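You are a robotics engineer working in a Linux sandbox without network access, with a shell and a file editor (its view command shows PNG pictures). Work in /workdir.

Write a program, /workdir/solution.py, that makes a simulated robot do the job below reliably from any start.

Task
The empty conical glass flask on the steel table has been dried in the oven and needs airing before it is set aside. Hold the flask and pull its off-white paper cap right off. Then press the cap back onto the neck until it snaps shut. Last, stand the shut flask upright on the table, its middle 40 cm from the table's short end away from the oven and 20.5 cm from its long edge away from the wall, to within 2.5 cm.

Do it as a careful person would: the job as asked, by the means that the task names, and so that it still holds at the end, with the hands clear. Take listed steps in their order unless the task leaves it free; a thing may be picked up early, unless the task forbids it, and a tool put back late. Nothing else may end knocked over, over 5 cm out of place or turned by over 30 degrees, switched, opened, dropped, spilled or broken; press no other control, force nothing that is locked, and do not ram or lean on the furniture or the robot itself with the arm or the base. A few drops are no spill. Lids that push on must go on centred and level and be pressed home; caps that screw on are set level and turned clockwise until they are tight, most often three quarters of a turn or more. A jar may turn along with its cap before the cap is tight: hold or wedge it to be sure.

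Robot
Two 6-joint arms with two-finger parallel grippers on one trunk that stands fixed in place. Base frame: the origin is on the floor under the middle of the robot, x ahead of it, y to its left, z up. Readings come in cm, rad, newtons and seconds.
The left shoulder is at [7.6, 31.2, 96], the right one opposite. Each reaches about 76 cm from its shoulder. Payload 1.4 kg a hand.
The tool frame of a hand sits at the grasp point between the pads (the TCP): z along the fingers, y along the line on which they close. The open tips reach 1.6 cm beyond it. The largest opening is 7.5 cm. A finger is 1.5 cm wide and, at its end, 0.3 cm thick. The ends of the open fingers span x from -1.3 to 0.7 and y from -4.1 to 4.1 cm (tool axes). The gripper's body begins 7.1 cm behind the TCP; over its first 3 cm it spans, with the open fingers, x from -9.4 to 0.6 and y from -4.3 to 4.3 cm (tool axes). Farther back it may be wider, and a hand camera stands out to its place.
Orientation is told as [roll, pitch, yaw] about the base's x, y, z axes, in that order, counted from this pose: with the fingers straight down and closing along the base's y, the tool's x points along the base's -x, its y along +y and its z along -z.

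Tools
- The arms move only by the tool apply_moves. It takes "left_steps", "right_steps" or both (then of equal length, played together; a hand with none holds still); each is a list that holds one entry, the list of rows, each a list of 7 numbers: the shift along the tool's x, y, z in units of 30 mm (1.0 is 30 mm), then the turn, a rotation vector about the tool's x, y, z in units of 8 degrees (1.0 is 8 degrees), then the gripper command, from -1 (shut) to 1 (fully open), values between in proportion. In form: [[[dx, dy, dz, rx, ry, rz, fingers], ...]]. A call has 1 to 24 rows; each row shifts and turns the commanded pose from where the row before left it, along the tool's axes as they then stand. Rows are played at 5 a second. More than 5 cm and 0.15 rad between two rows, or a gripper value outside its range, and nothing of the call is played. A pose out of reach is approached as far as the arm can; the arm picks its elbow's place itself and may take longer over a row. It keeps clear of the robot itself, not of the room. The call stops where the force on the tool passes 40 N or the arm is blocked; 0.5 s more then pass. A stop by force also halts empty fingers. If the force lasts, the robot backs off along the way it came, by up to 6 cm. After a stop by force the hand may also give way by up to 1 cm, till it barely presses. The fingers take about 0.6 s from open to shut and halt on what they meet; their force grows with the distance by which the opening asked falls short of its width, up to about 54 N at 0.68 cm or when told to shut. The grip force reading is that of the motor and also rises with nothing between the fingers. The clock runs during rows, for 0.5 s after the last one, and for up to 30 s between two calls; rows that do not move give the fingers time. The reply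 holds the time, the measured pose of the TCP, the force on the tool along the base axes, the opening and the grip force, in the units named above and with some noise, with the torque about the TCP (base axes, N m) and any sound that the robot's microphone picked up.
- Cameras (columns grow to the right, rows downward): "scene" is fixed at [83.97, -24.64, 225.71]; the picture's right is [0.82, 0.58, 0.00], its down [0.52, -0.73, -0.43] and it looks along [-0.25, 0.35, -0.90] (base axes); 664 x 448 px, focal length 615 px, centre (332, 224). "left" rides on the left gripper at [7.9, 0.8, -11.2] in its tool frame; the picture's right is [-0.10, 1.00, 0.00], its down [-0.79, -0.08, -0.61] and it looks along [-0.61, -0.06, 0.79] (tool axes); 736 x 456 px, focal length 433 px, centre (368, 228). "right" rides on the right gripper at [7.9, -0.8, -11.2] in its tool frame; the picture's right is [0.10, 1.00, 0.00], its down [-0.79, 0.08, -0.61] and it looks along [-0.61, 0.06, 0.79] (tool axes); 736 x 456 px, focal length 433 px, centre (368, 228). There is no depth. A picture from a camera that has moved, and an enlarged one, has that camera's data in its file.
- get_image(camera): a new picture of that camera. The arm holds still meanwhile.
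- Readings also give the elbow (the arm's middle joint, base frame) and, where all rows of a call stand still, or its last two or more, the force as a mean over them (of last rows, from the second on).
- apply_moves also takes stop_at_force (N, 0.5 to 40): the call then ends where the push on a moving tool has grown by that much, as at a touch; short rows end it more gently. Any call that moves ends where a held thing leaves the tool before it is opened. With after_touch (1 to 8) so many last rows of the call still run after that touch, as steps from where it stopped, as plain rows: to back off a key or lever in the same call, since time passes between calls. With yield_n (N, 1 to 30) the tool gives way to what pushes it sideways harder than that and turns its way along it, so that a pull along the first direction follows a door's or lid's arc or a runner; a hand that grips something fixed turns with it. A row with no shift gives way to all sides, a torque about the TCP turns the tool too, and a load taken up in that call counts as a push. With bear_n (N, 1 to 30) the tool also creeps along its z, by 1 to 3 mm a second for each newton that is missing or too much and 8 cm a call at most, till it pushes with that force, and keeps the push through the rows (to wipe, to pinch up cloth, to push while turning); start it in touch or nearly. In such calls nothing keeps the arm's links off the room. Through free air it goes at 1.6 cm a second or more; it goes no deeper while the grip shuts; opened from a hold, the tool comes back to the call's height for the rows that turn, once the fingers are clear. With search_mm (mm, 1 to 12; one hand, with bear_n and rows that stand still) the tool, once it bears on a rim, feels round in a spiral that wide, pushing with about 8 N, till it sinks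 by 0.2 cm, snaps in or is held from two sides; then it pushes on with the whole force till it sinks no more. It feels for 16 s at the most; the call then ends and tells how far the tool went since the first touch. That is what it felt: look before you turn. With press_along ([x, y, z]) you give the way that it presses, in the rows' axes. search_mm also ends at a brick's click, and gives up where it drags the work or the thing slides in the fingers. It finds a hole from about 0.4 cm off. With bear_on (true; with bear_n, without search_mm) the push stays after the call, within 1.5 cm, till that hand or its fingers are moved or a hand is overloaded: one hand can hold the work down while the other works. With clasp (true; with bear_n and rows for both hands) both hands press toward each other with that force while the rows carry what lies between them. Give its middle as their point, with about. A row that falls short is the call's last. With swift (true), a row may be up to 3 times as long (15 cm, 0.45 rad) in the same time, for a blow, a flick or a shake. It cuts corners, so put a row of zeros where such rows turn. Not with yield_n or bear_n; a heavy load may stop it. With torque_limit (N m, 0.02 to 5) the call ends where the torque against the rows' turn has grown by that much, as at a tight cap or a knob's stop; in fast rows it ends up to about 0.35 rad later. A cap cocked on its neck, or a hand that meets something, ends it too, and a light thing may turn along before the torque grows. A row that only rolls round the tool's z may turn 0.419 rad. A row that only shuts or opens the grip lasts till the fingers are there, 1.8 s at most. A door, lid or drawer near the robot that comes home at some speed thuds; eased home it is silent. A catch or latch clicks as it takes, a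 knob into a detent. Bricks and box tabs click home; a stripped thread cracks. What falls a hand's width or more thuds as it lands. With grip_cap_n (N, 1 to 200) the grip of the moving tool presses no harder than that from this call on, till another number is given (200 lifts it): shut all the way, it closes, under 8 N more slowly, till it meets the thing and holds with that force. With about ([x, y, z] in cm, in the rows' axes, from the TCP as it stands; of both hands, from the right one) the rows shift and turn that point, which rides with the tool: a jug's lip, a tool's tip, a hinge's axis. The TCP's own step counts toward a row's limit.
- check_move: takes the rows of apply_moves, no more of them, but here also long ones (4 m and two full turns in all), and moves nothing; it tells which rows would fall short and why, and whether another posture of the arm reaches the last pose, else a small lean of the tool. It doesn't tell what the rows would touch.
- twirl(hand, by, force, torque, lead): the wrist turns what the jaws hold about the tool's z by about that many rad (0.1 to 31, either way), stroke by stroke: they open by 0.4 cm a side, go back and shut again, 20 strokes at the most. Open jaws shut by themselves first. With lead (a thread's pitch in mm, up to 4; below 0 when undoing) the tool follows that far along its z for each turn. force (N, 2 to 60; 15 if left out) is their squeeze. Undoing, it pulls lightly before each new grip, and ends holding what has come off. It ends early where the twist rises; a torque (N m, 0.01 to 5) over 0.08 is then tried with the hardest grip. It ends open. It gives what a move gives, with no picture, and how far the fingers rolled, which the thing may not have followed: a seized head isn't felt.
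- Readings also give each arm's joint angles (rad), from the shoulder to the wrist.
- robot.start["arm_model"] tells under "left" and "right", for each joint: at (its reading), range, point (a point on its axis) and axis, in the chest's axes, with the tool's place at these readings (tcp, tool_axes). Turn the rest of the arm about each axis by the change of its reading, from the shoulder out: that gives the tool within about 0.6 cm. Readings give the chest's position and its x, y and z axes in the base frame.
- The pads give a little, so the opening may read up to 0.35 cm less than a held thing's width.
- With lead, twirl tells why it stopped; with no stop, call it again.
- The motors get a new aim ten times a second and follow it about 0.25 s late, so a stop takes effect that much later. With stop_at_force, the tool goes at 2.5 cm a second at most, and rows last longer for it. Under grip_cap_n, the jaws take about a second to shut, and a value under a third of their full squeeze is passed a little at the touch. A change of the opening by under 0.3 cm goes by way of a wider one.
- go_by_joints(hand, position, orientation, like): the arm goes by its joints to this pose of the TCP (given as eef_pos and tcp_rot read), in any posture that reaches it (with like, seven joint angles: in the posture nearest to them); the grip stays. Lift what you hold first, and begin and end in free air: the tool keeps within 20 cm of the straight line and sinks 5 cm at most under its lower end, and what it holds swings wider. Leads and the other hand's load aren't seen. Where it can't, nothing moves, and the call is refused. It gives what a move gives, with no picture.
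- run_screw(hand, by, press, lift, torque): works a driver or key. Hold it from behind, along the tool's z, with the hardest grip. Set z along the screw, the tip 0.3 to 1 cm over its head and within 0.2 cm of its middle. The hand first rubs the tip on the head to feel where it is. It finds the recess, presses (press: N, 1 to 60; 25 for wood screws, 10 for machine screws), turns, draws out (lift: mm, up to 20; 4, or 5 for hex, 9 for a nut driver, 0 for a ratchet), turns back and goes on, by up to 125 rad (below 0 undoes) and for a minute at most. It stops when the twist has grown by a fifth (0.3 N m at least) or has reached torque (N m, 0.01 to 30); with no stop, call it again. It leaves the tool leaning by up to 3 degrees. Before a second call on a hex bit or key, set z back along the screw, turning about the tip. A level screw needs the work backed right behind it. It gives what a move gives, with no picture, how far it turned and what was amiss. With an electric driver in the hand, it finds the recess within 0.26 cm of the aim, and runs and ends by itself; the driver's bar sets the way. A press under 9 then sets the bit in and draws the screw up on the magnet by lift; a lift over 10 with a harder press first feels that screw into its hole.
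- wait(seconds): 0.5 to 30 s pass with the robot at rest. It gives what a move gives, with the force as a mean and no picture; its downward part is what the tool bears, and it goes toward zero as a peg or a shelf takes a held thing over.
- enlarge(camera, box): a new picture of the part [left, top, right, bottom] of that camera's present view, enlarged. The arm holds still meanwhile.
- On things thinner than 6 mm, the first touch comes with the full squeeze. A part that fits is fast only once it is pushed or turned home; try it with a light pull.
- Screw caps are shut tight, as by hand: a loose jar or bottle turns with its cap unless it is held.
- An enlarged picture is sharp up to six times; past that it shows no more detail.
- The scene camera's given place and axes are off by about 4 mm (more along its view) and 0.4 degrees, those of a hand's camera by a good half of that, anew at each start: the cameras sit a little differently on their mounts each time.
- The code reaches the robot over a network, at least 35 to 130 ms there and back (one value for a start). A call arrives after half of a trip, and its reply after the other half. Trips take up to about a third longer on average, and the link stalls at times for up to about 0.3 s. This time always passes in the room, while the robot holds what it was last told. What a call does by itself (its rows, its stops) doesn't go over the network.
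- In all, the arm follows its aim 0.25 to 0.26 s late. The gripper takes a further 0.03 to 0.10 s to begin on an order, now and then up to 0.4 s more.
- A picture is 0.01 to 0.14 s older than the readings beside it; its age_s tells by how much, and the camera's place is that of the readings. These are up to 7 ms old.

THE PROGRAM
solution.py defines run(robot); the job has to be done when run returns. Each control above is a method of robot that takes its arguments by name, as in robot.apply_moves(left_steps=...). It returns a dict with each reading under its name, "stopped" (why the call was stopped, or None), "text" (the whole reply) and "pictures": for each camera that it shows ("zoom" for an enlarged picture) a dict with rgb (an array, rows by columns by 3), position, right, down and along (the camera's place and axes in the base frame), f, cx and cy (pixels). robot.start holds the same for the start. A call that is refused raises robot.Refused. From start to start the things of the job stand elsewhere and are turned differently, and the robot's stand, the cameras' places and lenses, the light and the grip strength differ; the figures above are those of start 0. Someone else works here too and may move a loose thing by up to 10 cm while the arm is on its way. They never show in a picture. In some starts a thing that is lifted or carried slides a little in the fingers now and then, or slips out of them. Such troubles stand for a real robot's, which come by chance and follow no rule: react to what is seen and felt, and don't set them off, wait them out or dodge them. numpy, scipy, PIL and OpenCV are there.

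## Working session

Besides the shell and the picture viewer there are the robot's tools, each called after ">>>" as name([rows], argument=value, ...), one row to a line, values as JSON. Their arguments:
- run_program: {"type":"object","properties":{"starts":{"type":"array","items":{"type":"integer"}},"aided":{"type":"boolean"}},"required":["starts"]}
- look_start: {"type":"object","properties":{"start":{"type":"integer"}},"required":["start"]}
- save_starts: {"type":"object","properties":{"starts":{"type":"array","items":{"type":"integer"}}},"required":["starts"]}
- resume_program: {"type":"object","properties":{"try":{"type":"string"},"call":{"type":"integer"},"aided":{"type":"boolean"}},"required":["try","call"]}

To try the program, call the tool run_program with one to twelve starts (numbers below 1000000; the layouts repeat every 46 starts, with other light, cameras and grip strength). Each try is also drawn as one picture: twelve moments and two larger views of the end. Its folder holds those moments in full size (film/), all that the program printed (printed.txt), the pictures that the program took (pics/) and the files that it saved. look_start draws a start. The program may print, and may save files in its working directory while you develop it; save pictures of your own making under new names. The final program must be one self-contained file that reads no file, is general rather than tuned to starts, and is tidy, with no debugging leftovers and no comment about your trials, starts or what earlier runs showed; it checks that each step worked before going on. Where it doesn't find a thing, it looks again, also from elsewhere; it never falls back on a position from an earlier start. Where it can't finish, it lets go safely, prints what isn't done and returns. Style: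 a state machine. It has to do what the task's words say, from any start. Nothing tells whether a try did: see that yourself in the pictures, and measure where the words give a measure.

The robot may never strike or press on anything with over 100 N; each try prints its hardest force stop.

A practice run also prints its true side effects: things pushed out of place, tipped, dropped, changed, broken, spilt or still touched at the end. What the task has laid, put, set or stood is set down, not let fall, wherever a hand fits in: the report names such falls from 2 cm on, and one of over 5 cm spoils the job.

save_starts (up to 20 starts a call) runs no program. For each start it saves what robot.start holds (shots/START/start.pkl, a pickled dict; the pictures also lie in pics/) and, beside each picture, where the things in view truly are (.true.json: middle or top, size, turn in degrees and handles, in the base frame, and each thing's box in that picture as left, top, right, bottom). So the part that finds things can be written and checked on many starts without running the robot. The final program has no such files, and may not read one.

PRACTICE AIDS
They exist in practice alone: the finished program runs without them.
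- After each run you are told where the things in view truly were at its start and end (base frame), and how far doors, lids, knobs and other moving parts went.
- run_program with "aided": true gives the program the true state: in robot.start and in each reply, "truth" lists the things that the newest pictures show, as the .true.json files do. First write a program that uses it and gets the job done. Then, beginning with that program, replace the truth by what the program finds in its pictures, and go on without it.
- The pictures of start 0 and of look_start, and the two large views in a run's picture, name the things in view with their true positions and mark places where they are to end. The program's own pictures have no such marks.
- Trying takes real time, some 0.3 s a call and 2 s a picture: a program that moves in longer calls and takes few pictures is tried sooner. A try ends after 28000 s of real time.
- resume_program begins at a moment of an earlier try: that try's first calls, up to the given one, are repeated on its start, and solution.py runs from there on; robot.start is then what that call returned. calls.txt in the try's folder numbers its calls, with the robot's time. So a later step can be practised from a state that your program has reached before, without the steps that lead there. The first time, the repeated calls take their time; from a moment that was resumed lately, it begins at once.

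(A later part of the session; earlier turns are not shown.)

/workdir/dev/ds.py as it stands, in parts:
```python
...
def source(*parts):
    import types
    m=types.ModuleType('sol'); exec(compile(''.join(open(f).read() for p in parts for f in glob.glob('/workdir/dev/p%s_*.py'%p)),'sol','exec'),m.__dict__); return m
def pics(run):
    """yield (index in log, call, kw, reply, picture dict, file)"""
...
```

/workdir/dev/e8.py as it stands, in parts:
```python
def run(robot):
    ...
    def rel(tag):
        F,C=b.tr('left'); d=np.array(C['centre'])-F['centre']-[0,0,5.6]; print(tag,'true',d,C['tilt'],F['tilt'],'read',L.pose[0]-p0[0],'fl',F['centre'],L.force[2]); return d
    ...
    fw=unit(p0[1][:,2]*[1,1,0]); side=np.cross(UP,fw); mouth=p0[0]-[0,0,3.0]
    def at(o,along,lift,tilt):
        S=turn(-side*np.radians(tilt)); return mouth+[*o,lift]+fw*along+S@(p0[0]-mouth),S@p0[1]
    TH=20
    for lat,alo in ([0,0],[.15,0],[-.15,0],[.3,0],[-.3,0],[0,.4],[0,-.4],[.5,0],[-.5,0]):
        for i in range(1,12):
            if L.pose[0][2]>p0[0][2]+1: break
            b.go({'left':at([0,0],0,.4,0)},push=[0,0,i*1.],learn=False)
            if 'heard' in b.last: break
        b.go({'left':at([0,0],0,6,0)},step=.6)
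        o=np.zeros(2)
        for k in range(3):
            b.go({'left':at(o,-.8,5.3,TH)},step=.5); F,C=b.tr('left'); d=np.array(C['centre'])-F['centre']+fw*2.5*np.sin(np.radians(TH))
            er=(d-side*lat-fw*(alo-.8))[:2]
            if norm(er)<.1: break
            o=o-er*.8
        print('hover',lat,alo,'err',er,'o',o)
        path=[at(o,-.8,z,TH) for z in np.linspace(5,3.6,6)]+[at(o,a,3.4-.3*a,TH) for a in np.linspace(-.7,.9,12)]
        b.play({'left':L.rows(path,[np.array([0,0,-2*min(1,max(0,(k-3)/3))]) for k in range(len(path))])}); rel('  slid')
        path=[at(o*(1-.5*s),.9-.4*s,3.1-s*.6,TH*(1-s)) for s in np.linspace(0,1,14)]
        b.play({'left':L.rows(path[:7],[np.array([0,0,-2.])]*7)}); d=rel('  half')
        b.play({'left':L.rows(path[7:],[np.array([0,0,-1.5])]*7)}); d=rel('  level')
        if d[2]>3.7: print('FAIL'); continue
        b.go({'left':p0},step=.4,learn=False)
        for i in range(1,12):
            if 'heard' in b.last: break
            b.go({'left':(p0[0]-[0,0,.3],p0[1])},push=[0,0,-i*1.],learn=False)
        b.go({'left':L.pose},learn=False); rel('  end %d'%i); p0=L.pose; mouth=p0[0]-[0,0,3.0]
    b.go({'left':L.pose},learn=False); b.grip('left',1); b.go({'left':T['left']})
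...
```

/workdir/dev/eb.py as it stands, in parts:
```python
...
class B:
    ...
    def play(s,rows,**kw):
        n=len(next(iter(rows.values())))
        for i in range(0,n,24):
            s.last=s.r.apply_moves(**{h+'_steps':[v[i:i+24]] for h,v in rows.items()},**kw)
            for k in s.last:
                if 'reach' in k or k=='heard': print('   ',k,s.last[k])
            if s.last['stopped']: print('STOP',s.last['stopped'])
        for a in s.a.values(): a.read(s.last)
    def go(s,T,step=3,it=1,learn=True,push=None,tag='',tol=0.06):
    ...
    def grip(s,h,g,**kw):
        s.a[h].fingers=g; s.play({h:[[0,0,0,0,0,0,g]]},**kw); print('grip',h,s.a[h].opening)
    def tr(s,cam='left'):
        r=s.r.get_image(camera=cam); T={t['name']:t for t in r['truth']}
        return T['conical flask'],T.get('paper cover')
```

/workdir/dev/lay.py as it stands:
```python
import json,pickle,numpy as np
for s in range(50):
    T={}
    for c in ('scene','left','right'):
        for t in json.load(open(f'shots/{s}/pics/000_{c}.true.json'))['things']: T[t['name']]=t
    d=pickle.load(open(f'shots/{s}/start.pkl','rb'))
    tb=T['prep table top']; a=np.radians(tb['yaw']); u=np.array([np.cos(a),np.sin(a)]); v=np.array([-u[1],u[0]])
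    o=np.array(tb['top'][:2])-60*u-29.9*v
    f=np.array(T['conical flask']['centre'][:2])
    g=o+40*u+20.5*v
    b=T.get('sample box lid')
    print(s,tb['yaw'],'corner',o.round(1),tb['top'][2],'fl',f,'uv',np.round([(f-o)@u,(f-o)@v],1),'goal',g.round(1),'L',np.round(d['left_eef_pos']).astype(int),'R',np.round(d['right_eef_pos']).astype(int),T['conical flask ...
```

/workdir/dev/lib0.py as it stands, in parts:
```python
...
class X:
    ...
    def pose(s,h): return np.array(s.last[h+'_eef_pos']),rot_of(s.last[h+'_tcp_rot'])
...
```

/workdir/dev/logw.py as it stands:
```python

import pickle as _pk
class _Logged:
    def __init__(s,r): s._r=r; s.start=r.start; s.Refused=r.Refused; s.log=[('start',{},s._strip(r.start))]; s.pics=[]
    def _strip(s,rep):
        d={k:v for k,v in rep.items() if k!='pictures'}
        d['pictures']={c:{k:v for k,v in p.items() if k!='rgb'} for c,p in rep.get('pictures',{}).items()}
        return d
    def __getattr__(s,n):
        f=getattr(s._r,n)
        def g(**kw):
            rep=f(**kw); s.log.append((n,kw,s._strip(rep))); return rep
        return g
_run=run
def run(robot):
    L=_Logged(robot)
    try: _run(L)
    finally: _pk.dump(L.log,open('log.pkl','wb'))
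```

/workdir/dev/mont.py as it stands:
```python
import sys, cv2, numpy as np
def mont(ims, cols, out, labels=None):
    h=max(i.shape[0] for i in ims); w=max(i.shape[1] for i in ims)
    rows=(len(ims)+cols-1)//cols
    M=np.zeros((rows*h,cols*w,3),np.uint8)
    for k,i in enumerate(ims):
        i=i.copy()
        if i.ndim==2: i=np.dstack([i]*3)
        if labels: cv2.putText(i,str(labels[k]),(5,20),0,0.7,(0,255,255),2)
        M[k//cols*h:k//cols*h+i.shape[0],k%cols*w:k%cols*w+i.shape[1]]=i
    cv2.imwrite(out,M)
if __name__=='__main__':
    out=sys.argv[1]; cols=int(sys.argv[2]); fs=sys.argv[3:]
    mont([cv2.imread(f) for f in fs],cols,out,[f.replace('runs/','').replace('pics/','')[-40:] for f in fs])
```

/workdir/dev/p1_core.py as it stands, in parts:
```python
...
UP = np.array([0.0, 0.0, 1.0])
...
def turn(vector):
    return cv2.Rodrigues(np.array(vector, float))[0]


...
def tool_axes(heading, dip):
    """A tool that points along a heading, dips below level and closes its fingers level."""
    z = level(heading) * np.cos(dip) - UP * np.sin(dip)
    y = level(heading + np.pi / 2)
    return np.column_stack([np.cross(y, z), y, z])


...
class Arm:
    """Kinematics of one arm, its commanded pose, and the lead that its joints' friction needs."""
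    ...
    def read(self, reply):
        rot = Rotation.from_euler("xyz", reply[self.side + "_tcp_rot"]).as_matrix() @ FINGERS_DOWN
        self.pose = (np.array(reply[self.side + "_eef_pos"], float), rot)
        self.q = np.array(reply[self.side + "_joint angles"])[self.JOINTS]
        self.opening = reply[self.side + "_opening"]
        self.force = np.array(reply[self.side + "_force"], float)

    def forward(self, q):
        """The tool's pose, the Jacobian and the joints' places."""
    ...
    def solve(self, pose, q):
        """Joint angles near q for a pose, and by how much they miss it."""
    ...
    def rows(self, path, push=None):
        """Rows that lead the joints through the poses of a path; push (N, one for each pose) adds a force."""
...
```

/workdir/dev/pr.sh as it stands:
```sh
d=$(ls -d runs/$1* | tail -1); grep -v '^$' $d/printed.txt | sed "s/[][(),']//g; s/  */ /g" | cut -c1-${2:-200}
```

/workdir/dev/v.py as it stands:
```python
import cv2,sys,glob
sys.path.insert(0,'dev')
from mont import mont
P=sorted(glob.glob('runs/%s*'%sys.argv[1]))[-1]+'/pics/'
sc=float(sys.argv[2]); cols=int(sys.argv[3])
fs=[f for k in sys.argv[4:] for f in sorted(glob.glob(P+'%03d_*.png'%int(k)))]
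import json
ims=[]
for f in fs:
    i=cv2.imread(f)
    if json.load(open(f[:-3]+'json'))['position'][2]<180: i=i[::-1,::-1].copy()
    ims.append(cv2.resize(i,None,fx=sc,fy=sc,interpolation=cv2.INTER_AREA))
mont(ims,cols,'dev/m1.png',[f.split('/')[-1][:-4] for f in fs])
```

View /workdir/dev/m1.png

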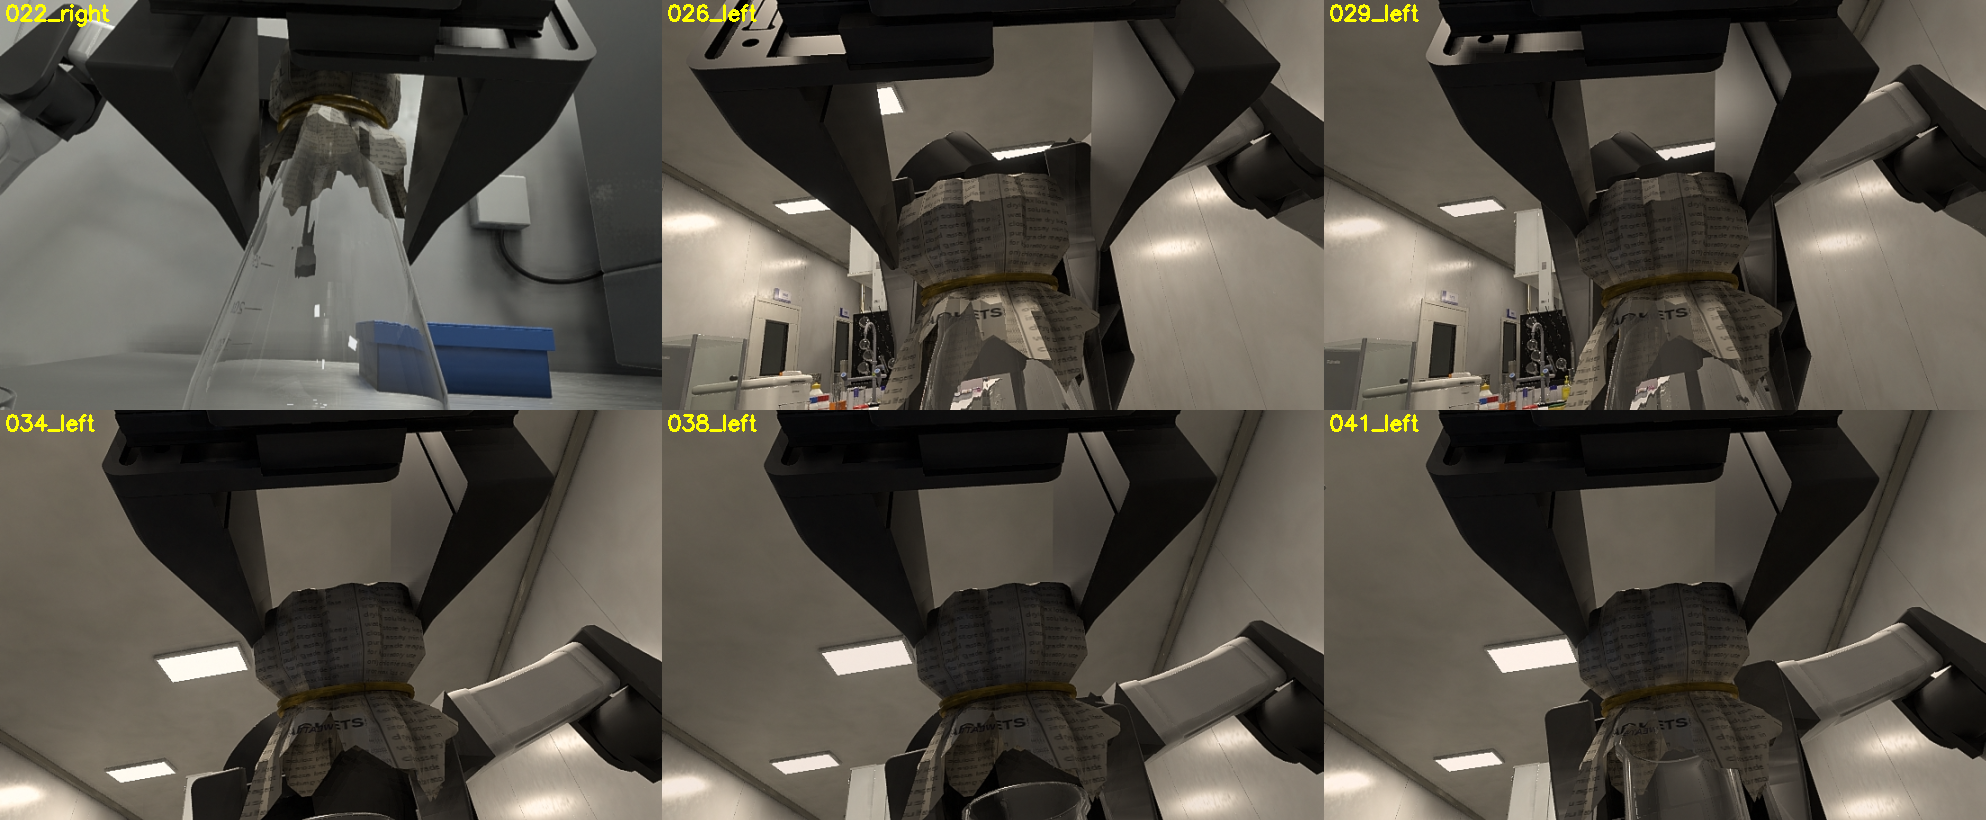

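```bash
cd /workdir; python3 dev/lay.py | head -50 | cut -c1-170
```

```text
0 0.0 corner [30.  -7.5] 90.0 fl [54.8 10.3] uv [24.8 17.8] goal [70. 13.] L [ 24  46 103] R [ 40 -30  88] 14.2 
1 0.0 corner [30.  -7.5] 90.0 fl [56.5 20.1] uv [26.5 27.6] goal [70. 13.] L [ 24  46 103] R [ 40 -30  88] 14.2 
2 -90.0 corner [47.5 35. ] 90.0 fl [57.9 -3.4] uv [38.4 10.4] goal [68. -5.] L [40 30 89] R [ 40 -30  88] 14.2 
3 0.0 corner [ 30.  -17.5] 90.0 fl [54.2  2.7] uv [24.2 20.2] goal [70.  3.] L [ 50  30 104] R [ 40 -30  88] 14.2 [31. 48.]
4 0.0 corner [ 30.  -17.5] 90.0 fl [59.6  1.8] uv [29.6 19.3] goal [70.  3.] L [ 50  30 104] R [ 39 -30  88] 14.2 [35. 54.]
5 0.0 corner [ 30.  -17.5] 90.0 fl [55.1  2.5] uv [25.1 20. ] goal [70.  3.] L [ 50  30 104] R [ 40 -30  88] 14.2 [31. 48.]
6 0.0 corner [ 30.  -17.5] 90.0 fl [57.  -5.7] uv [27.  11.8] goal [70.  3.] L [ 50  30 104] R [ 40 -30  88] 14.2 [35. 44.]
7 -90.0 corner [47.5 25. ] 90.0 fl [57.2 -0.3] uv [25.3  9.7] goal [ 68. -15.] L [40 30 88] R [ 40 -30  88] 14.2 
8 0.0 corner [ 30.  -17.5] 90.0 fl [54.7  6.1] uv [24.7 23.6] goal [70.  3.] L [ 50  30 104] R [ 40 -30  88] 14.2 [35. 55.]
9 -90.0 corner [47.5 35. ] 90.0 fl [63.6 -8.3] uv [43.3 16.1] goal [68. -5.] L [40 30 89] R [ 40 -30  88] 14.2 
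10 -90.0 corner [47.5 35. ] 90.0 fl [70.4  8.6] uv [26.4 22.9] goal [68. -5.] L [40 30 89] R [ 40 -30  89] 14.2 
11 0.0 corner [ 30.  -17.5] 90.0 fl [54.5 -2.6] uv [24.5 14.9] goal [70.  3.] L [ 50  30 104] R [ 40 -30  88] 14.2 [35. 37.]
12 0.0 corner [ 30.  -17.5] 90.0 fl [51.9  7.8] uv [21.9 25.3] goal [70.  3.] L [ 50  30 104] R [ 40 -30  89] 14.2 [39. 48.]
13 0.0 corner [ 35.  -12.5] 90.0 fl [60.  -6.9] uv [25.   5.6] goal [75.  8.] L [31 30 89] R [ 40 -30  88] 14.2 [35. 33.]
14 -45.0 corner [22.9 -5.3] 90.0 fl [62.4  7.8] uv [18.6 37.2] goal [ 65.7 -19.1] L [40 30 89] R [ 40 -30  89] 14.2 
15 0.0 corner [30.  -7.5] 90.0 fl [59.7  8.3] uv [29.7 15.8] goal [70. 13.] L [ 24  47 103] R [ 40 -30  88] 14.2 [35. 44.]
16 -90.0 corner [47.5 35. ] 90.0 fl [ 69.9 -10.6] uv [45.6 22.4] goal [68. -5.] L [40 30 89] R [ 39 -30  88] 14.2 
17 0.0 corner [30.  -7.5] 90.0 fl [62.1 -1.1] uv [32.1  6.4] goal [70. 13.] L [ 24  46 103] R [ 40 -30  88] 14.2 
18 -45.0 corner [22.9 -5.3] 90.0 fl [55.2  7.2] uv [14.  31.7] goal [ 65.7 -19.1] L [40 30 89] R [ 40 -30  89] 14.2 
19 0.0 corner [30.  -7.5] 90.0 fl [53.5  9.1] uv [23.5 16.6] goal [70. 13.] L [ 24  46 103] R [ 40 -30  88] 14.2 [35. 52.]
20 0.0 corner [30.  -7.5] 90.0 fl [60.4 -2.9] uv [30.4  4.6] goal [70. 13.] L [ 24  46 103] R [ 40 -30  89] 14.2 [35. 43.]
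21 0.0 corner [ 30.  -17.5] 90.0 fl [63.1 -2.9] uv [33.1 14.6] goal [70.  3.] L [ 50  30 104] R [ 40 -30  88] 14.2 [48. 48.]
22 0.0 corner [ 30.  -12.5] 90.0 fl [61.2 20.3] uv [31.2 32.8] goal [70.  8.] L [ 50  30 104] R [ 40 -30  88] 14.2 [40. 48.]
23 -90.0 corner [52.5 40. ] 90.0 fl [61.1 -1. ] uv [41.   8.6] goal [73.  0.] L [40 30 89] R [ 40 -30  88] 14.2 
24 -90.0 corner [47.5 25. ] 90.0 fl [ 62.4 -23.6] uv [48.6 14.9] goal [ 68. -15.] L [40 30 89] R [ 40 -30  88] 14.2 
25 -90.0 corner [47.5 25. ] 90.0 fl [62.7  2. ] uv [23.  15.2] goal [ 68. -15.] L [40 30 89] R [ 40 -30  88] 14.2 
26 0.0 corner [30.  -7.5] 90.0 fl [69.5  5. ] uv [39.5 12.5] goal [70. 13.] L [ 24  46 103] R [ 40 -30  88] 14.2 
27 0.0 corner [30.  -7.5] 90.0 fl [53.4 -2.5] uv [23.4  5. ] goal [70. 13.] L [ 24  46 103] R [ 40 -30  88] 14.2 
28 -90.0 corner [47.5 35. ] 90.0 fl [57.8  4.1] uv [30.9 10.3] goal [68. -5.] L [40 30 89] R [ 40 -30  89] 14.2 
29 -90.0 corner [52.5 40. ] 90.0 fl [75.6 -4.5] uv [44.5 23.1] goal [73.  0.] L [40 30 89] R [ 40 -30  88] 14.2 
30 0.0 corner [ 30.  -17.5] 90.0 fl [60.4  4.9] uv [30.4 22.4] goal [70.  3.] L [ 50  30 104] R [ 40 -30  88] 14.2 [31. 48.]
31 0.0 corner [ 30.  -17.5] 90.0 fl [62.7  8.8] uv [32.7 26.3] goal [70.  3.] L [ 50  30 104] R [ 40 -30  88] 14.2 [45. 48.]
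32 -90.0 corner [52.5 40. ] 90.0 fl [67.2 -5.2] uv [45.2 14.7] goal [73.  0.] L [40 30 89] R [ 40 -30  88] 14.2 
33 0.0 corner [ 30.  -12.5] 90.0 fl [67.7 12. ] uv [37.7 24.5] goal [70.  8.] L [ 50  30 104] R [ 40 -30  88] 14.2 [41. 48.]
34 0.0 corner [ 30.  -12.5] 90.0 fl [59.5  5.5] uv [29.5 18. ] goal [70.  8.] L [ 50  30 104] R [ 40 -30  88] 14.2 [35. 38.]
35 0.0 corner [30.  -7.5] 90.0 fl [43.5 20.5] uv [13.5 28. ] goal [70. 13.] L [ 24  46 103] R [ 40 -30  88] 14.2 [35. 54.]
36 -90.0 corner [47.5 25. ] 90.0 fl [59.1  1.9] uv [23.1 11.6] goal [ 68. -15.] L [40 30 89] R [ 40 -30  88] 14.2 
37 0.0 corner [ 30.  -17.5] 90.0 fl [53.7  1.6] uv [23.7 19.1] goal [70.  3.] L [ 50  30 104] R [ 40 -30  89] 14.2 [35. 42.]
38 -90.0 corner [52.5 40. ] 90.0 fl [ 69.  -15.5] uv [55.5 16.5] goal [73.  0.] L [40 30 89] R [ 40 -30  88] 14.2 
39 0.0 corner [ 30.  -12.5] 90.0 fl [63.1  1.9] uv [33.1 14.4] goal [70.  8.] L [ 50  30 104] R [ 40 -30  89] 14.2 [47. 48.]
40 -90.0 corner [47.5 35. ] 90.0 fl [56.4 -0.1] uv [35.1  8.9] goal [68. -5.] L [40 30 89] R [ 40 -30  88] 14.2 
41 -90.0 corner [52.5 40. ] 90.0 fl [65.3  0.1] uv [39.9 12.8] goal [73.  0.] L [40 30 89] R [ 40 -30  88] 14.2 
42 0.0 corner [ 30.  -12.5] 90.0 fl [64.8 17.4] uv [34.8 29.9] goal [70.  8.] L [ 50  30 104] R [ 40 -30  88] 14.2 [42. 48.]
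43 0.0 corner [ 30.  -12.5] 90.0 fl [60.9  4.9] uv [30.9 17.4] goal [70.  8.] L [ 50  30 104] R [ 40 -30  88] 14.2 [35. 38.]
44 0.0 corner [ 30.  -17.5] 90.0 fl [66.   7.9] uv [36.  25.4] goal [70.  3.] L [ 50  30 104] R [ 40 -30  88] 14.2 [44. 48.]
45 -45.0 corner [22.9 -5.3] 90.0 fl [58.8 -6. ] uv [25.8 24.9] goal [ 65.7 -19.1] L [40 30 89] R [ 40 -30  89] 14.2 
46 0.0 corner [30.  -7.5] 90.0 fl [54.8 10.3] uv [24.8 17.8] goal [70. 13.] L [ 24  46 103] R [ 40 -30  88] 14.2 
47 0.0 corner [30.  -7.5] 90.0 fl [56.5 20.1] uv [26.5 27.6] goal [70. 13.] L [ 24  46 103] R [ 40 -30  88] 14.2 
48 -90.0 corner [47.5 35. ] 90.0 fl [57.9 -3.4] uv [38.4 10.4] goal [68. -5.] L [40 30 88] R [ 40 -30  88] 14.2 
49 0.0 corner [ 30.  -17.5] 90.0 fl [54.2  2.7] uv [24.2 20.2] goal [70.  3.] L [ 50  30 104] R [ 40 -30  89] 14.2 [31. 48.]
```

```bash
cd /workdir; python3 - <<'E'
s=open('dev/e8.py').read()
i=s.index("    def at(o,along")
s=s[:i]+'''    def at(o,along,lift,tilt):
        S=turn(p0[1][:,2]*np.radians(tilt)*W); return mouth+[*o,lift]+W*side*along+S@(p0[0]-mouth),S@p0[1]
    TH=20
    for lat,alo,W in ([0,0,1],[0,0,-1],[.3,0,1],[-.3,0,1],[.6,0,1],[-.6,0,1]):
        for i in range(1,12):
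            if L.pose[0][2]>p0[0][2]+1: break
            b.go({'left':at([0,0],0,.4,0)},push=[0,0,i*1.],learn=False)
            if 'heard' in b.last: break
        b.go({'left':at([0,0],0,7.5,0)},step=.6); rel('up')
        o=(fw*lat+side*W*alo)[:2]
        b.go({'left':at(o,-.8,5.3,TH)},step=.5,it=2); F,C=b.tr('left'); b.tr('right'); d=np.array(C['centre'])-F['centre']-2.5*(turn(p0[1][:,2]*np.radians(TH)*W)@UP)
        print('hover',lat,alo,W,'true fw,side,z',np.array([d@fw,d@side*W,d[2]-3.1]))
        path=[at(o,-.8,z,TH) for z in np.linspace(5,3.6,6)]+[at(o,a,3.4-.3*a,TH) for a in np.linspace(-.7,.9,12)]
        b.play({'left':L.rows(path,[np.array([0,0,-2*min(1,max(0,(k-3)/3))]) for k in range(len(path))])}); rel('  slid')
        path=[at(o*(1-.5*s),.9-.4*s,3.1-s*.6,TH*(1-s)) for s in np.linspace(0,1,14)]
        b.play({'left':L.rows(path[:7],[np.array([0,0,-2.])]*7)}); d=rel('  half')
        b.play({'left':L.rows(path[7:],[np.array([0,0,-1.5])]*7)}); d=rel('  level')
        if d[2]>3.7: print('FAIL'); continue
        b.go({'left':p0},step=.4,learn=False)
        for i in range(1,12):
            if 'heard' in b.last: break
            b.go({'left':(p0[0]-[0,0,.3],p0[1])},push=[0,0,-i*1.],learn=False)
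        b.go({'left':L.pose},learn=False); rel('  end %d'%i); p0=L.pose; mouth=p0[0]-[0,0,3.0]
    b.go({'left':L.pose},learn=False); b.grip('left',1); b.go({'left':T['left']})
    print('\\n'*3000)
'''
open('dev/e9.py','w').write(s)
E
cat dev/p1_core.py dev/eb.py dev/e9.py dev/logw.py > solution.py
```

```text
(no output)
```

>>> run_program(starts=[37,40,7], aided=true)

```text
start 37: the program ran to its end; ended at 125 s after 123 calls; force stops 0; side effects: clean flask is still touched; picture: runs/013_start37/film.png
truly, at the start (base frame, cm): conical flask middle [53.7, 1.6, 97.1], turned 107.0 degrees; prep table top top [90.0, 12.4, 90.0], turned 0.0 degrees; sample box lid middle [65.0, 24.1, 94.1], turned -180.0 degrees; sample box middle [65.0, 24.1, 92.3], turned -180.0 degrees; paper cover middle [53.7, 1.6, 102.7], turned 107.0 degrees; petri dish middle [40.0, 0.0, 90.7], turned -180.0 degrees; oven flex middle [88.3, 42.7, 104.2]
truly, at the end (base frame, cm): conical flask middle [53.8, 1.4, 97.1], turned 106.0 degrees; prep table top top [90.0, 12.4, 90.0], turned 0.0 degrees; paper cover middle [53.8, 1.4, 102.7], turned 108.0 degrees; petri dish middle [40.0, 0.0, 90.7], turned -180.0 degrees; sample box lid middle [65.0, 24.1, 94.1], turned -180.0 degrees; sample box middle [65.0, 24.1, 92.3], turned -180.0 degrees

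start 40: the program ran to its end; ended at 117 s after 104 calls; force stops 0; side effects: clean flask is still touched; clean flask/cap is still touched; picture: runs/013_start40/film.png
truly, at the start (base frame, cm): conical flask middle [56.4, -0.1, 97.1], turned 94.0 degrees; prep table top top [77.4, -25.0, 90.0], turned -90.0 degrees; petri dish middle [65.0, 25.0, 90.7], turned 90.0 degrees; paper cover middle [56.4, -0.1, 102.7], turned 94.0 degrees; lab oven heat dial middle [57.4, -68.0, 97.2], turned to -0.0 degrees (shut 0.0, open 270.0)
truly, at the end (base frame, cm): conical flask middle [56.9, -0.2, 97.1], turned 95.0 degrees; prep table top top [77.4, -25.0, 90.0], turned -90.0 degrees; paper cover middle [56.1, -1.0, 106.4], turned 92.0 degrees; petri dish middle [65.0, 25.0, 90.7], turned 90.0 degrees; sample box lid middle [86.5, 0.0, 94.1], turned 90.0 degrees; sample box middle [86.5, 0.0, 92.3], turned 90.0 degrees
truly, parts that move: lab oven heat dial turns from 0 (shut) to 270 (open) degrees: -0 at the start, -0 to -0 on the way, -0 at the end; lab oven door turns from 0 (shut) to 110 (open) degrees: 0 at the start, 0 to 0 on the way, 0 at the end

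start 7: the program ran to its end; ended at 144 s after 144 calls; force stops 0; side effects: clean flask is still touched; picture: runs/013_start7/film.png
truly, at the start (base frame, cm): conical flask middle [57.2, -0.3, 97.1], turned -143.0 degrees; prep table top top [77.4, -35.0, 90.0], turned -90.0 degrees; petri dish middle [65.0, 15.0, 90.7], turned 90.0 degrees; paper cover middle [57.2, -0.3, 102.7], turned -143.0 degrees
truly, at the end (base frame, cm): conical flask middle [57.3, -0.4, 97.1], turned -142.0 degrees; prep table top top [77.4, -35.0, 90.0], turned -90.0 degrees; paper cover middle [57.4, -0.5, 102.7], turned -145.0 degrees; petri dish middle [65.0, 15.0, 90.7], turned 90.0 degrees; sample box lid middle [95.0, -5.3, 94.1], turned 90.0 degrees
```

```bash
cd /workdir; for s in 37 40 7; do echo == $s; sh dev/pr.sh 013_start$s 100 | grep -v -e half -e heard; done
```

```text
== 37
grip right 5.51
53.7 1.6 97.1 0
53.7 1.6 97.1 0 -0.01 -0.08 -0.32 -0.6 0.37 -0.23 -0.5 -0.4 6.7 5.51
grip left 4.53
seat true 0. 0. 0. 0 0 read 0. 0. 0. fl 53.5 1.7 97.1 -0.4
 0.28 0.63 1.2 0.4 0.45 -0.62 0.35 0.71 1.23 0.38 0.54 -0.66
up true 0.1 0. 7.5 1 0 read 0.1 0.05 7.56 fl 53.5 1.7 97.1 -3.5
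hover 0 0 1 true fwsidez 0.03 -0.38 5.24
 slid true -0.7 0. 3.4 16 0 read -0.86 0.06 3.3 fl 53.6 1.6 97.1 1.1
 level true 0. 0. 1.5 3 0 read 0.29 0. 1.62 fl 53.6 1.6 97.1 -2.1
 end 2 true 0. 0. 0. 0 0 read 0.23 0.03 0.06 fl 53.6 1.6 97.1 -0.1
up true 0.1 0. 7.3 0 0 read -0.04 -0.04 7.32 fl 53.6 1.6 97.1 -4.6
hover 0 0 -1 true fwsidez 0.14 -0.37 5.34
 slid true 0.7 0.2 3.4 17 0 read 0.96 0.19 3.36 fl 53.6 1.6 97.1 3.7
 level true 0. 0. 1.9 1 0 read -0.17 -0.08 1.94 fl 53.6 1.6 97.1 2.3
 end 2 true 0. 0. 0. 1 0 read -0.11 -0.15 0.04 fl 53.6 1.6 97.1 -1.2
up true 0.1 -0.1 7.6 1 0 read 0.04 -0.02 7.61 fl 53.6 1.6 97.1 -3.1
hover 0.3 0 1 true fwsidez 0.43 -0.41 5.44
 slid true -1.2 -0.7 4.2 17 0 read -1.35 -0.48 3.98 fl 53.7 1.5 97.1 2.6
 level true -0.2 -0.6 4.1 2 0 read 0.08 -0.37 3.94 fl 53.7 1.5 97.1 0.9
FAIL
up true -0.3 -0.3 7.6 0 0 read -0.06 -0.09 7.54 fl 53.7 1.5 97.1 -4.7
hover -0.3 0 1 true fwsidez -0.38 -0.44 5.44
 slid true -0.9 0. 3.7 18 0 read -1.08 0.12 3.44 fl 53.7 1.5 97.1 1.0
 level true 0.1 0. 1.6 1 0 read 0.31 0.11 1.55 fl 53.7 1.5 97.1 -3.5
 end 2 true 0.1 0. 0. 1 0 read 0.18 -0.02 -0.06 fl 53.7 1.5 97.1 0.3
up true 0. -0.1 7.5 2 0 read -0.13 -0.08 7.42 fl 53.7 1.6 97.1 -6.0
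hover 0.6 0 1 true fwsidez 0.73 -0.33 5.34
 slid true -1. -0.8 4.4 19 0 read -1.28 -0.77 4.11 fl 53.8 1.4 97.1 0.5
 level true -0.2 -0.6 4.1 3 0 read 0.09 -0.45 3.93 fl 53.9 1.4 97.1 -0.2
FAIL
up true -0.2 -0.2 7.1 1 0 read 0.03 -0.06 7.08 fl 53.9 1.4 97.1 -3.9
hover -0.6 0 1 true fwsidez -0.69 -0.51 5.44
 slid true -0.9 0. 3.5 19 0 read -1.07 0.05 3.32 fl 53.9 1.4 97.1 -0.9
 level true 0. 0. 1.7 1 0 read 0.21 0.07 1.72 fl 53.9 1.4 97.1 -2.1
 end 2 true 0.1 0. 0. 1 0 read 0.1 -0.16 0.02 fl 53.8 1.4 97.1 -2.8
grip left 7.46
== 40
grip right 5.83
57.1 -0.1 97.1 0
57.0 -0.1 97.1 0 -0.06 0. -0.31 -0.26 0.34 -0.46 5.5 1.2 6.5 5.83
grip left 4.77
seat true 0. 0. 0. 0 0 read 0. 0. 0. fl 57.0 -0.1 97.1 -0.7
 0.3 0.82 0.9 0.51 0.45 -0.59 0.3 0.81 1.04 0.49 0.52 -0.7 
up true -1. 0.3 4.2 8 0 read -0.99 0.4 3.36 fl 57.0 -0.1 97.1 6.9
hover 0 0 1 true fwsidez 0.12 -0.79 4.04
 slid true -1.2 -0.3 3.9 13 0 read -0.94 -0.12 3.59 fl 57.0 -0.1 97.1 1.0
 level true 0.1 -0.3 4.1 3 0 read 0.25 -0.21 3.74 fl 57.0 -0.2 97.1 4.5
FAIL
up true -1.2 0.5 4.2 9 0 read -1.14 0.32 3.98 fl 57.0 -0.2 97.1 5.4
hover 0 0 -1 true fwsidez -0.41 1.49 4.64
 slid true -0.1 -0.1 4.5 23 0 read -0.04 -0.04 4.1 fl 56.7 0.1 97.1 4.2
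 level true -0.7 -0.2 4.2 6 0 read -0.83 -0.11 3.68 fl 56.8 0.0 97.1 3.7
FAIL
up true -0.5 -0.3 4.2 8 0 read -0.6 -0.13 3.74 fl 56.8 0.1 97.1 1.9
hover 0.3 0 1 true fwsidez 0.35 -0.4 4.14
 slid true -1.1 -0.6 4.1 13 0 read -1. -0.27 3.71 fl 56.8 0.0 97.1 2.7
 level true 0. -0.6 4.1 3 0 read 0.13 -0.36 3.68 fl 56.9 -0.1 97.1 1.9
FAIL
up true -1.3 0.2 4.2 9 0 read -1.5 0.38 2.98 fl 56.9 -0.1 97.1 5.3
hover -0.3 0 1 true fwsidez -0.27 -0.66 4.34
 slid true -1.1 -0.2 3.8 13 0 read -0.94 0.08 3.51 fl 56.9 -0.1 97.1 1.0
 level true 0.2 -0.3 4.1 3 0 read 0.28 -0.04 3.68 fl 56.9 -0.1 97.1 0.8
FAIL
up true -0.9 0.3 4.6 9 0 read -0.78 0.29 4.24 fl 56.9 -0.1 97.1 -2.5
hover 0.6 0 1 true fwsidez 0.54 -0.52 4.14
 slid true -1.2 -0.5 4. 13 0 read -1.1 -0.57 3.73 fl 56.9 -0.2 97.1 2.3
 level true -0.1 -0.7 4.1 3 0 read -0.03 -0.64 3.78 fl 56.9 -0.2 97.1 3.8
FAIL
up true -1.3 0. 6.4 6 0 read -0.83 0.15 6.37 fl 56.9 -0.2 97.1 -0.3
hover -0.6 0 1 true fwsidez -0.48 -0.84 4.24
 slid true -1.3 0. 3.8 13 0 read -1.1 0.13 3.47 fl 56.9 -0.2 97.1 0.6
 level true -0.2 -0.3 4.1 3 0 read -0.04 -0.1 3.76 fl 56.9 -0.2 97.1 2.6
FAIL
grip left 7.47
== 7
grip right 6.07
57.3 -0.3 97.1 1
57.3 -0.2 97.1 0 0.07 0.03 -0.37 -0.02 -0.49 0.14 5.2 0.2 8.4 6.06
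grip left 4.55
seat true 0. 0. 0.1 2 0 read 0. 0. 0. fl 57.3 -0.2 97.1 -0.3
 0.29 0.83 0.87 0.51 0.45 -0.59 0.29 0.88 0.94 0.55 0.5 -0.74
up true -1.4 0.3 6.6 3 0 read -1.43 0.31 6.32 fl 57.3 -0.2 97.1 -4.4
hover 0 0 1 true fwsidez 0.03 -0.58 5.24
 slid true -0.8 0. 3.7 16 0 read -0.83 0.06 3.46 fl 57.3 -0.3 97.1 0.3
 level true 0.1 0. 1.7 4 0 read 0.26 0.12 1.52 fl 57.3 -0.3 97.1 -2.6
 end 2 true 0. 0. 0. 1 0 read 0.05 -0.04 -0.14 fl 57.4 -0.3 97.1 0.1
up true -1.8 0.5 4.2 8 0 read -1.67 0.45 4.22 fl 57.4 -0.3 97.1 2.4
hover 0 0 -1 true fwsidez -0.02 1.53 4.54
 slid true -0.3 -0.2 4.4 22 1 read -0.68 0.35 3.95 fl 56.7 0.3 97.1 4.9
 level true -0.9 -0.4 4. 3 1 read -1.3 -0.07 3.86 fl 56.8 0.1 97.2 7.8
FAIL
up true -0.6 -0.2 4.2 6 0 read -1.05 0.2 3.9 fl 56.8 0.2 97.1 7.9
hover 0.3 0 1 true fwsidez 0.38 -0. 4.04
 slid true -0.6 -0.3 3.4 17 1 read -0.75 -0.35 3.17 fl 57.2 -0.4 97.1 -0.3
 level true 0.2 -0.2 2.3 6 1 read 0.26 -0.23 2.2 fl 57.3 -0.4 97.2 -1.9
 end 7 true 0.1 -0.1 -0. 2 1 read 0.02 -0.23 -0.02 fl 57.3 -0.4 97.2 -1.6
up true -0.5 0.2 5.8 4 1 read -0.6 0.23 5.93 fl 57.3 -0.4 97.1 0.5
hover -0.3 0 1 true fwsidez -0.29 -0.85 4.84
 slid true -1. -0.1 3.6 17 1 read -1.04 0.17 3.54 fl 57.3 -0.4 97.1 1.7
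 level true 0.1 0. 2. 3 1 read 0.17 0.26 1.95 fl 57.3 -0.4 97.1 -1.5
 end 3 true 0. 0. 0. 1 1 read -0.07 0.13 0.09 fl 57.3 -0.4 97.1 0.1
up true -0.3 0.1 6.1 2 0 read -0.25 0.18 5.99 fl 57.3 -0.3 97.1 0.9
hover 0.6 0 1 true fwsidez 0.25 -0.29 4.04
 slid true -0.8 -0.3 3.5 18 1 read -0.86 -0.52 3.4 fl 57.4 -0.5 97.2 1.4
 level true 0.1 -0.1 1.7 3 1 read 0.17 -0.34 1.54 fl 57.4 -0.5 97.1 -0.7
 end 5 true 0.1 0. 0. 1 0 read -0.02 -0.21 -0.1 fl 57.3 -0.5 97.1 -2.7
up true -0.3 -0.1 7. 1 0 read -0.3 -0.08 6.96 fl 57.3 -0.5 97.1 0.0
hover -0.6 0 1 true fwsidez -0.4 -0.94 5.04
 slid true -1.1 -0.1 3.6 18 0 read -1.05 0.29 3.53 fl 57.3 -0.4 97.1 1.4
 level true 0.1 -0.1 2.4 1 0 read 0.23 0.27 2.32 fl 57.3 -0.4 97.1 -1.8
 end 3 true 0. 0. 0. 1 0 read 0.04 0.04 0.07 fl 57.4 -0.5 97.1 2.6
grip left 7.52
```

```bash
cd /workdir; python3 - <<'E'
import sys; sys.path.insert(0,'dev')
from ds import *
S=source(1)
L,P=pics('013_start40')
a=S.Arm(L[0][2],'left')
for i,(n,kw,r) in enumerate(L[:42]):
    if n=='apply_moves' and i>22:
        a.read(r); print(i,list(kw)[0],len(list(kw.values())[0][0]),r['t'],a.pose[0],a.q,a.force,r['left_wrist_torque'],r.get('heard'),r['stopped'])
    elif i>22: print(i,n,kw)
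E
python3 dev/v.py 013_start40 0.6 3 26 29 31 32 33 34 35 36 37
```

```text
23 left_steps 1 21.6 [ 56.98  -0.1  103.9 ] [ 0.3   0.81  0.89  0.51  0.45 -0.6 ] [-1.9  0.8  0.7] [-0.03, 0.04, -0.08] None None
24 get_image {'camera': 'left'}
25 left_steps 1 23.3 [ 57.03  -0.08 103.38] [ 0.29  0.82  0.9   0.51  0.45 -0.59] [ 3.5 -0.2  1.8] [0.09, 0.01, 0.05] None None
26 left_steps 1 24.2 [ 57.02  -0.05 103.43] [ 0.3   0.82  0.9   0.51  0.45 -0.59] [ 7.2 -1.3 -0.7] [-0.09, -0.02, -0.08] None None
27 get_image {'camera': 'left'}
28 left_steps 1 25.2 [ 57.13   0.11 103.39] [ 0.29  0.82  0.89  0.52  0.45 -0.6 ] [-13.2   3.5  -4.4] [0.07, -0.19, 0.06] None None
29 left_steps 1 26.0 [ 57.02  -0.11 104.25] [ 0.3   0.81  0.87  0.53  0.45 -0.6 ] [ 4.5 -1.6 -1.1] [0.0, -0.01, 0.01] pop None
30 left_steps 12 29.2 [ 56.03   0.35 106.79] [ 0.29  0.88  0.62  0.8   0.45 -0.57] [11.5 -1.8  6.9] [0.06, 0.02, 0.05] None None
31 get_image {'camera': 'left'}
32 left_steps 5 31.0 [ 55.47  -0.27 107.22] [ 0.32  0.7   0.93  0.6   0.47 -0.91] [ 9.1 -1.6  2.9] [-0.01, 0.17, 0.01] None None
33 left_steps 3 32.2 [ 55.48  -0.19 107.32] [ 0.32  0.7   0.93  0.61  0.47 -0.93] [ 1.1 -0.9 -1.3] [0.02, 0.02, 0.03] None None
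34 get_image {'camera': 'left'}
35 get_image {'camera': 'right'}
36 left_steps 18 36.8 [ 56.08  -0.17 107.02] [ 0.31  0.74  0.9   0.59  0.43 -0.92] [-8.2  1.6  1. ] [0.07, 0.16, -0.02] None None
37 get_image {'camera': 'left'}
38 left_steps 7 38.9 [ 56.61  -0.17 107.05] [ 0.3   0.8   0.79  0.63  0.43 -0.78] [-7.3  2.5  1.9] [0.08, 0.06, -0.03] None None
39 get_image {'camera': 'left'}
40 left_steps 7 41.1 [ 57.27  -0.26 107.17] [ 0.29  0.88  0.65  0.66  0.42 -0.59] [-3.6  0.9  4.5] [0.05, 0.05, -0.03] None None
41 get_image {'camera': 'left'}
```

View /workdir/dev/m1.png

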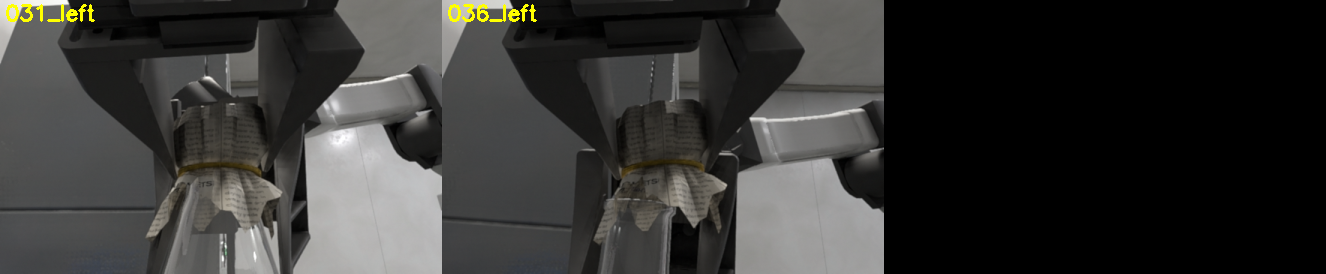

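```bash
cd /workdir; python3 - <<'E'
import sys; sys.path.insert(0,'dev')
from ds import *
S=source(1)
L,P=pics('013_start40')
a=S.Arm(L[0][2],'left'); a.read(L[28][2]); print(a.low,a.high); print(a.forward(a.q)[2])
for z in (103.4,106,108,111):
    print(z,a.solve((np.array([57,0,z]),S.tool_axes(-np.radians(86),np.radians(15))),a.q))
for dip,z in((20,98),(15,112),(25,112),(35,112)):
  print('dip',dip,'z',z)
  for x in (50,53,55,58):
    for y in(-8,0,8):
      o=[]
      for h in (60,70,75,80,85,90,95,100):
        q,e=a.solve((np.array([x,y,z]),S.tool_axes(-np.radians(h),np.radians(dip))),np.array([.3,.6,1.3,.4,.5,-.6])*[1,1,1,1,1,1]); o.append('%d:%.2f/%.2f'%(h,q[2],q[4]) if e<.1 else '%d:  ---    '%h)
      print(x,y,' '.join(o))
E
```

```text
[-2.58 -1.54  0.03 -1.54  0.03 -2.06] [3.02 2.06 3.05 1.54 3.11 2.06]
[[  6.    30.02  91.9 ]
 [  7.92  29.44  95.99]
 [ 26.43  23.85 113.96]
 [ 50.45  16.6  116.53]
 [ 58.37  14.22 115.11]
 [ 56.3   11.53 111.05]]
103.4 (array([ 0.29,  0.81,  0.91,  0.49,  0.44, -0.6 ]), 2.081034334852134e-06)
106 (array([ 0.29,  0.84,  0.76,  0.62,  0.44, -0.6 ]), 0.0029228265457385736)
108 (array([ 0.29,  0.89,  0.58,  0.74,  0.44, -0.6 ]), 0.001097732156435426)
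111 (array([ 0.29,  1.  ,  0.26,  0.96,  0.45, -0.59]), 1.5431660210022744)
dip 20 z 98
50 -8 60:1.67/1.16 70:1.58/0.96 75:1.52/0.86 80:1.45/0.77 85:1.36/0.68 90:1.25/0.60 95:1.10/0.52 100:0.89/0.46
50 0 60:1.87/1.01 70:1.76/0.82 75:1.70/0.72 80:1.62/0.64 85:1.52/0.56 90:1.39/0.49 95:1.23/0.43 100:1.00/0.38
50 8 60:1.98/0.84 70:1.85/0.66 75:1.77/0.57 80:1.67/0.50 85:1.54/0.44 90:1.37/0.39 95:1.16/0.36 100:0.87/0.35
53 -8 60:1.52/1.13 70:1.42/0.93 75:1.35/0.83 80:1.26/0.74 85:1.15/0.66 90:1.01/0.58 95:0.80/0.51 100:0.27/0.44
53 0 60:1.73/0.99 70:1.61/0.79 75:1.53/0.70 80:1.44/0.62 85:1.32/0.54 90:1.17/0.47 95:0.96/0.42 100:0.57/0.38
53 8 60:1.84/0.83 70:1.70/0.64 75:1.61/0.56 80:1.49/0.49 85:1.34/0.43 90:1.14/0.39 95:0.85/0.36 100:  ---    
55 -8 60:1.42/1.11 70:1.30/0.91 75:1.22/0.82 80:1.12/0.73 85:0.98/0.64 90:0.79/0.57 95:0.40/0.49 100:  ---    
55 0 60:1.63/0.97 70:1.50/0.78 75:1.41/0.69 80:1.31/0.61 85:1.18/0.53 90:0.99/0.47 95:0.70/0.41 100:  ---    
55 8 60:1.74/0.82 70:1.59/0.64 75:1.49/0.56 80:1.36/0.49 85:1.19/0.43 90:0.95/0.38 95:0.51/0.36 100:  ---    
58 -8 60:1.23/1.08 70:1.08/0.89 75:0.98/0.79 80:0.83/0.71 85:0.60/0.62 90:  ---     95:  ---     100:  ---    
58 0 60:1.46/0.95 70:1.31/0.76 75:1.21/0.67 80:1.08/0.59 85:0.89/0.52 90:0.58/0.45 95:  ---     100:  ---    
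58 8 60:1.58/0.80 70:1.41/0.63 75:1.29/0.55 80:1.13/0.48 85:0.91/0.42 90:0.47/0.38 95:  ---     100:  ---    
dip 15 z 112
50 -8 60:1.33/1.14 70:1.22/0.93 75:1.15/0.83 80:1.05/0.73 85:0.92/0.63 90:0.74/0.54 95:0.24/0.46 100:  ---    
50 0 60:1.53/0.98 70:1.42/0.78 75:1.34/0.68 80:1.24/0.58 85:1.11/0.50 90:0.93/0.42 95:0.60/0.35 100:  ---    
50 8 60:1.63/0.80 70:1.49/0.60 75:1.40/0.52 80:1.27/0.43 85:1.09/0.36 90:0.80/0.31 95:  ---     100:  ---    
53 -8 60:1.16/1.11 70:1.03/0.90 75:0.93/0.80 80:0.79/0.70 85:0.56/0.61 90:  ---     95:  ---     100:  ---    
53 0 60:1.38/0.96 70:1.25/0.75 75:1.15/0.66 80:1.03/0.57 85:0.85/0.48 90:0.52/0.40 95:  ---     100:  ---    
53 8 60:1.49/0.79 70:1.33/0.59 75:1.22/0.50 80:1.06/0.42 85:0.82/0.35 90:  ---     95:  ---     100:  ---    
55 -8 60:1.03/1.09 70:0.86/0.88 75:0.72/0.78 80:0.48/0.68 85:  ---     90:  ---     95:  ---     100:  ---    
55 0 60:1.27/0.94 70:1.12/0.74 75:1.00/0.64 80:0.84/0.55 85:0.58/0.47 90:  ---     95:  ---     100:  ---    
55 8 60:1.39/0.78 70:1.21/0.58 75:1.08/0.50 80:0.88/0.42 85:0.50/0.35 90:  ---     95:  ---     100:  ---    
58 -8 60:0.77/1.06 70:0.41/0.85 75:  ---     80:  ---     85:  ---     90:  ---     95:  ---     100:  ---    
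58 0 60:1.08/0.92 70:0.86/0.72 75:0.68/0.63 80:  ---     85:  ---     90:  ---     95:  ---     100:  ---    
58 8 60:1.21/0.76 70:0.98/0.57 75:0.80/0.49 80:0.39/0.41 85:  ---     90:  ---     95:  ---     100:  ---    
dip 25 z 112
50 -8 60:0.98/1.18 70:0.83/0.99 75:0.70/0.90 80:0.47/0.82 85:  ---     90:  ---     95:  ---     100:  ---    
50 0 60:1.24/1.05 70:1.10/0.86 75:1.00/0.78 80:0.85/0.70 85:0.63/0.62 90:  ---     95:  ---     100:  ---    
50 8 60:1.37/0.89 70:1.20/0.72 75:1.08/0.64 80:0.92/0.58 85:0.67/0.52 90:  ---     95:  ---     100:  ---    
53 -8 60:0.73/1.15 70:0.38/0.97 75:  ---     80:  ---     85:  ---     90:  ---     95:  ---     100:  ---    
53 0 60:1.06/1.02 70:0.87/0.84 75:0.71/0.76 80:0.38/0.68 85:  ---     90:  ---     95:  ---     100:  ---    
53 8 60:1.20/0.87 70:0.99/0.70 75:0.83/0.63 80:0.54/0.57 85:  ---     90:  ---     95:  ---     100:  ---    
55 -8 60:0.39/1.13 70:  ---     75:  ---     80:  ---     85:  ---     90:  ---     95:  ---     100:  ---    
55 0 60:0.91/1.00 70:0.64/0.83 75:  ---     80:  ---     85:  ---     90:  ---     95:  ---     100:  ---    
55 8 60:1.07/0.86 70:0.81/0.70 75:0.55/0.62 80:  ---     85:  ---     90:  ---     95:  ---     100:  ---    
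58 -8 60:  ---     70:  ---     75:  ---     80:  ---     85:  ---     90:  ---     95:  ---     100:  ---    
58 0 60:0.55/0.98 70:  ---     75:  ---     80:  ---     85:  ---     90:  ---     95:  ---     100:  ---    
58 8 60:0.81/0.85 70:  ---     75:  ---     80:  ---     85:  ---     90:  ---     95:  ---     100:  ---    
dip 35 z 112
50 -8 60:  ---     70:  ---     75:  ---     80:  ---     85:  ---     90:  ---     95:  ---     100:  ---    
50 0 60:0.84/1.12 70:0.60/0.97 75:0.29/0.89 80:  ---     85:  ---     90:  ---     95:  ---     100:  ---    
50 8 60:1.04/0.99 70:0.83/0.85 75:0.65/0.79 80:  ---     85:  ---     90:  ---     95:  ---     100:  ---    
53 -8 60:  ---     70:  ---     75:  ---     80:  ---     85:  ---     90:  ---     95:  ---     100:  ---    
53 0 60:0.45/1.10 70:  ---     75:  ---     80:  ---     85:  ---     90:  ---     95:  ---     100:  ---    
53 8 60:0.79/0.97 70:0.30/0.84 75:  ---     80:  ---     85:  ---     90:  ---     95:  ---     100:  ---    
55 -8 60:  ---     70:  ---     75:  ---     80:  ---     85:  ---     90:  ---     95:  ---     100:  ---    
55 0 60:  ---     70:  ---     75:  ---     80:  ---     85:  ---     90:  ---     95:  ---     100:  ---    
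55 8 60:0.52/0.96 70:  ---     75:  ---     80:  ---     85:  ---     90:  ---     95:  ---     100:  ---    
58 -8 60:  ---     70:  ---     75:  ---     80:  ---     85:  ---     90:  ---     95:  ---     100:  ---    
58 0 60:  ---     70:  ---     75:  ---     80:  ---     85:  ---     90:  ---     95:  ---     100:  ---    
58 8 60:  ---     70:  ---     75:  ---     80:  ---     85:  ---     90:  ---     95:  ---     100:  ---    
```

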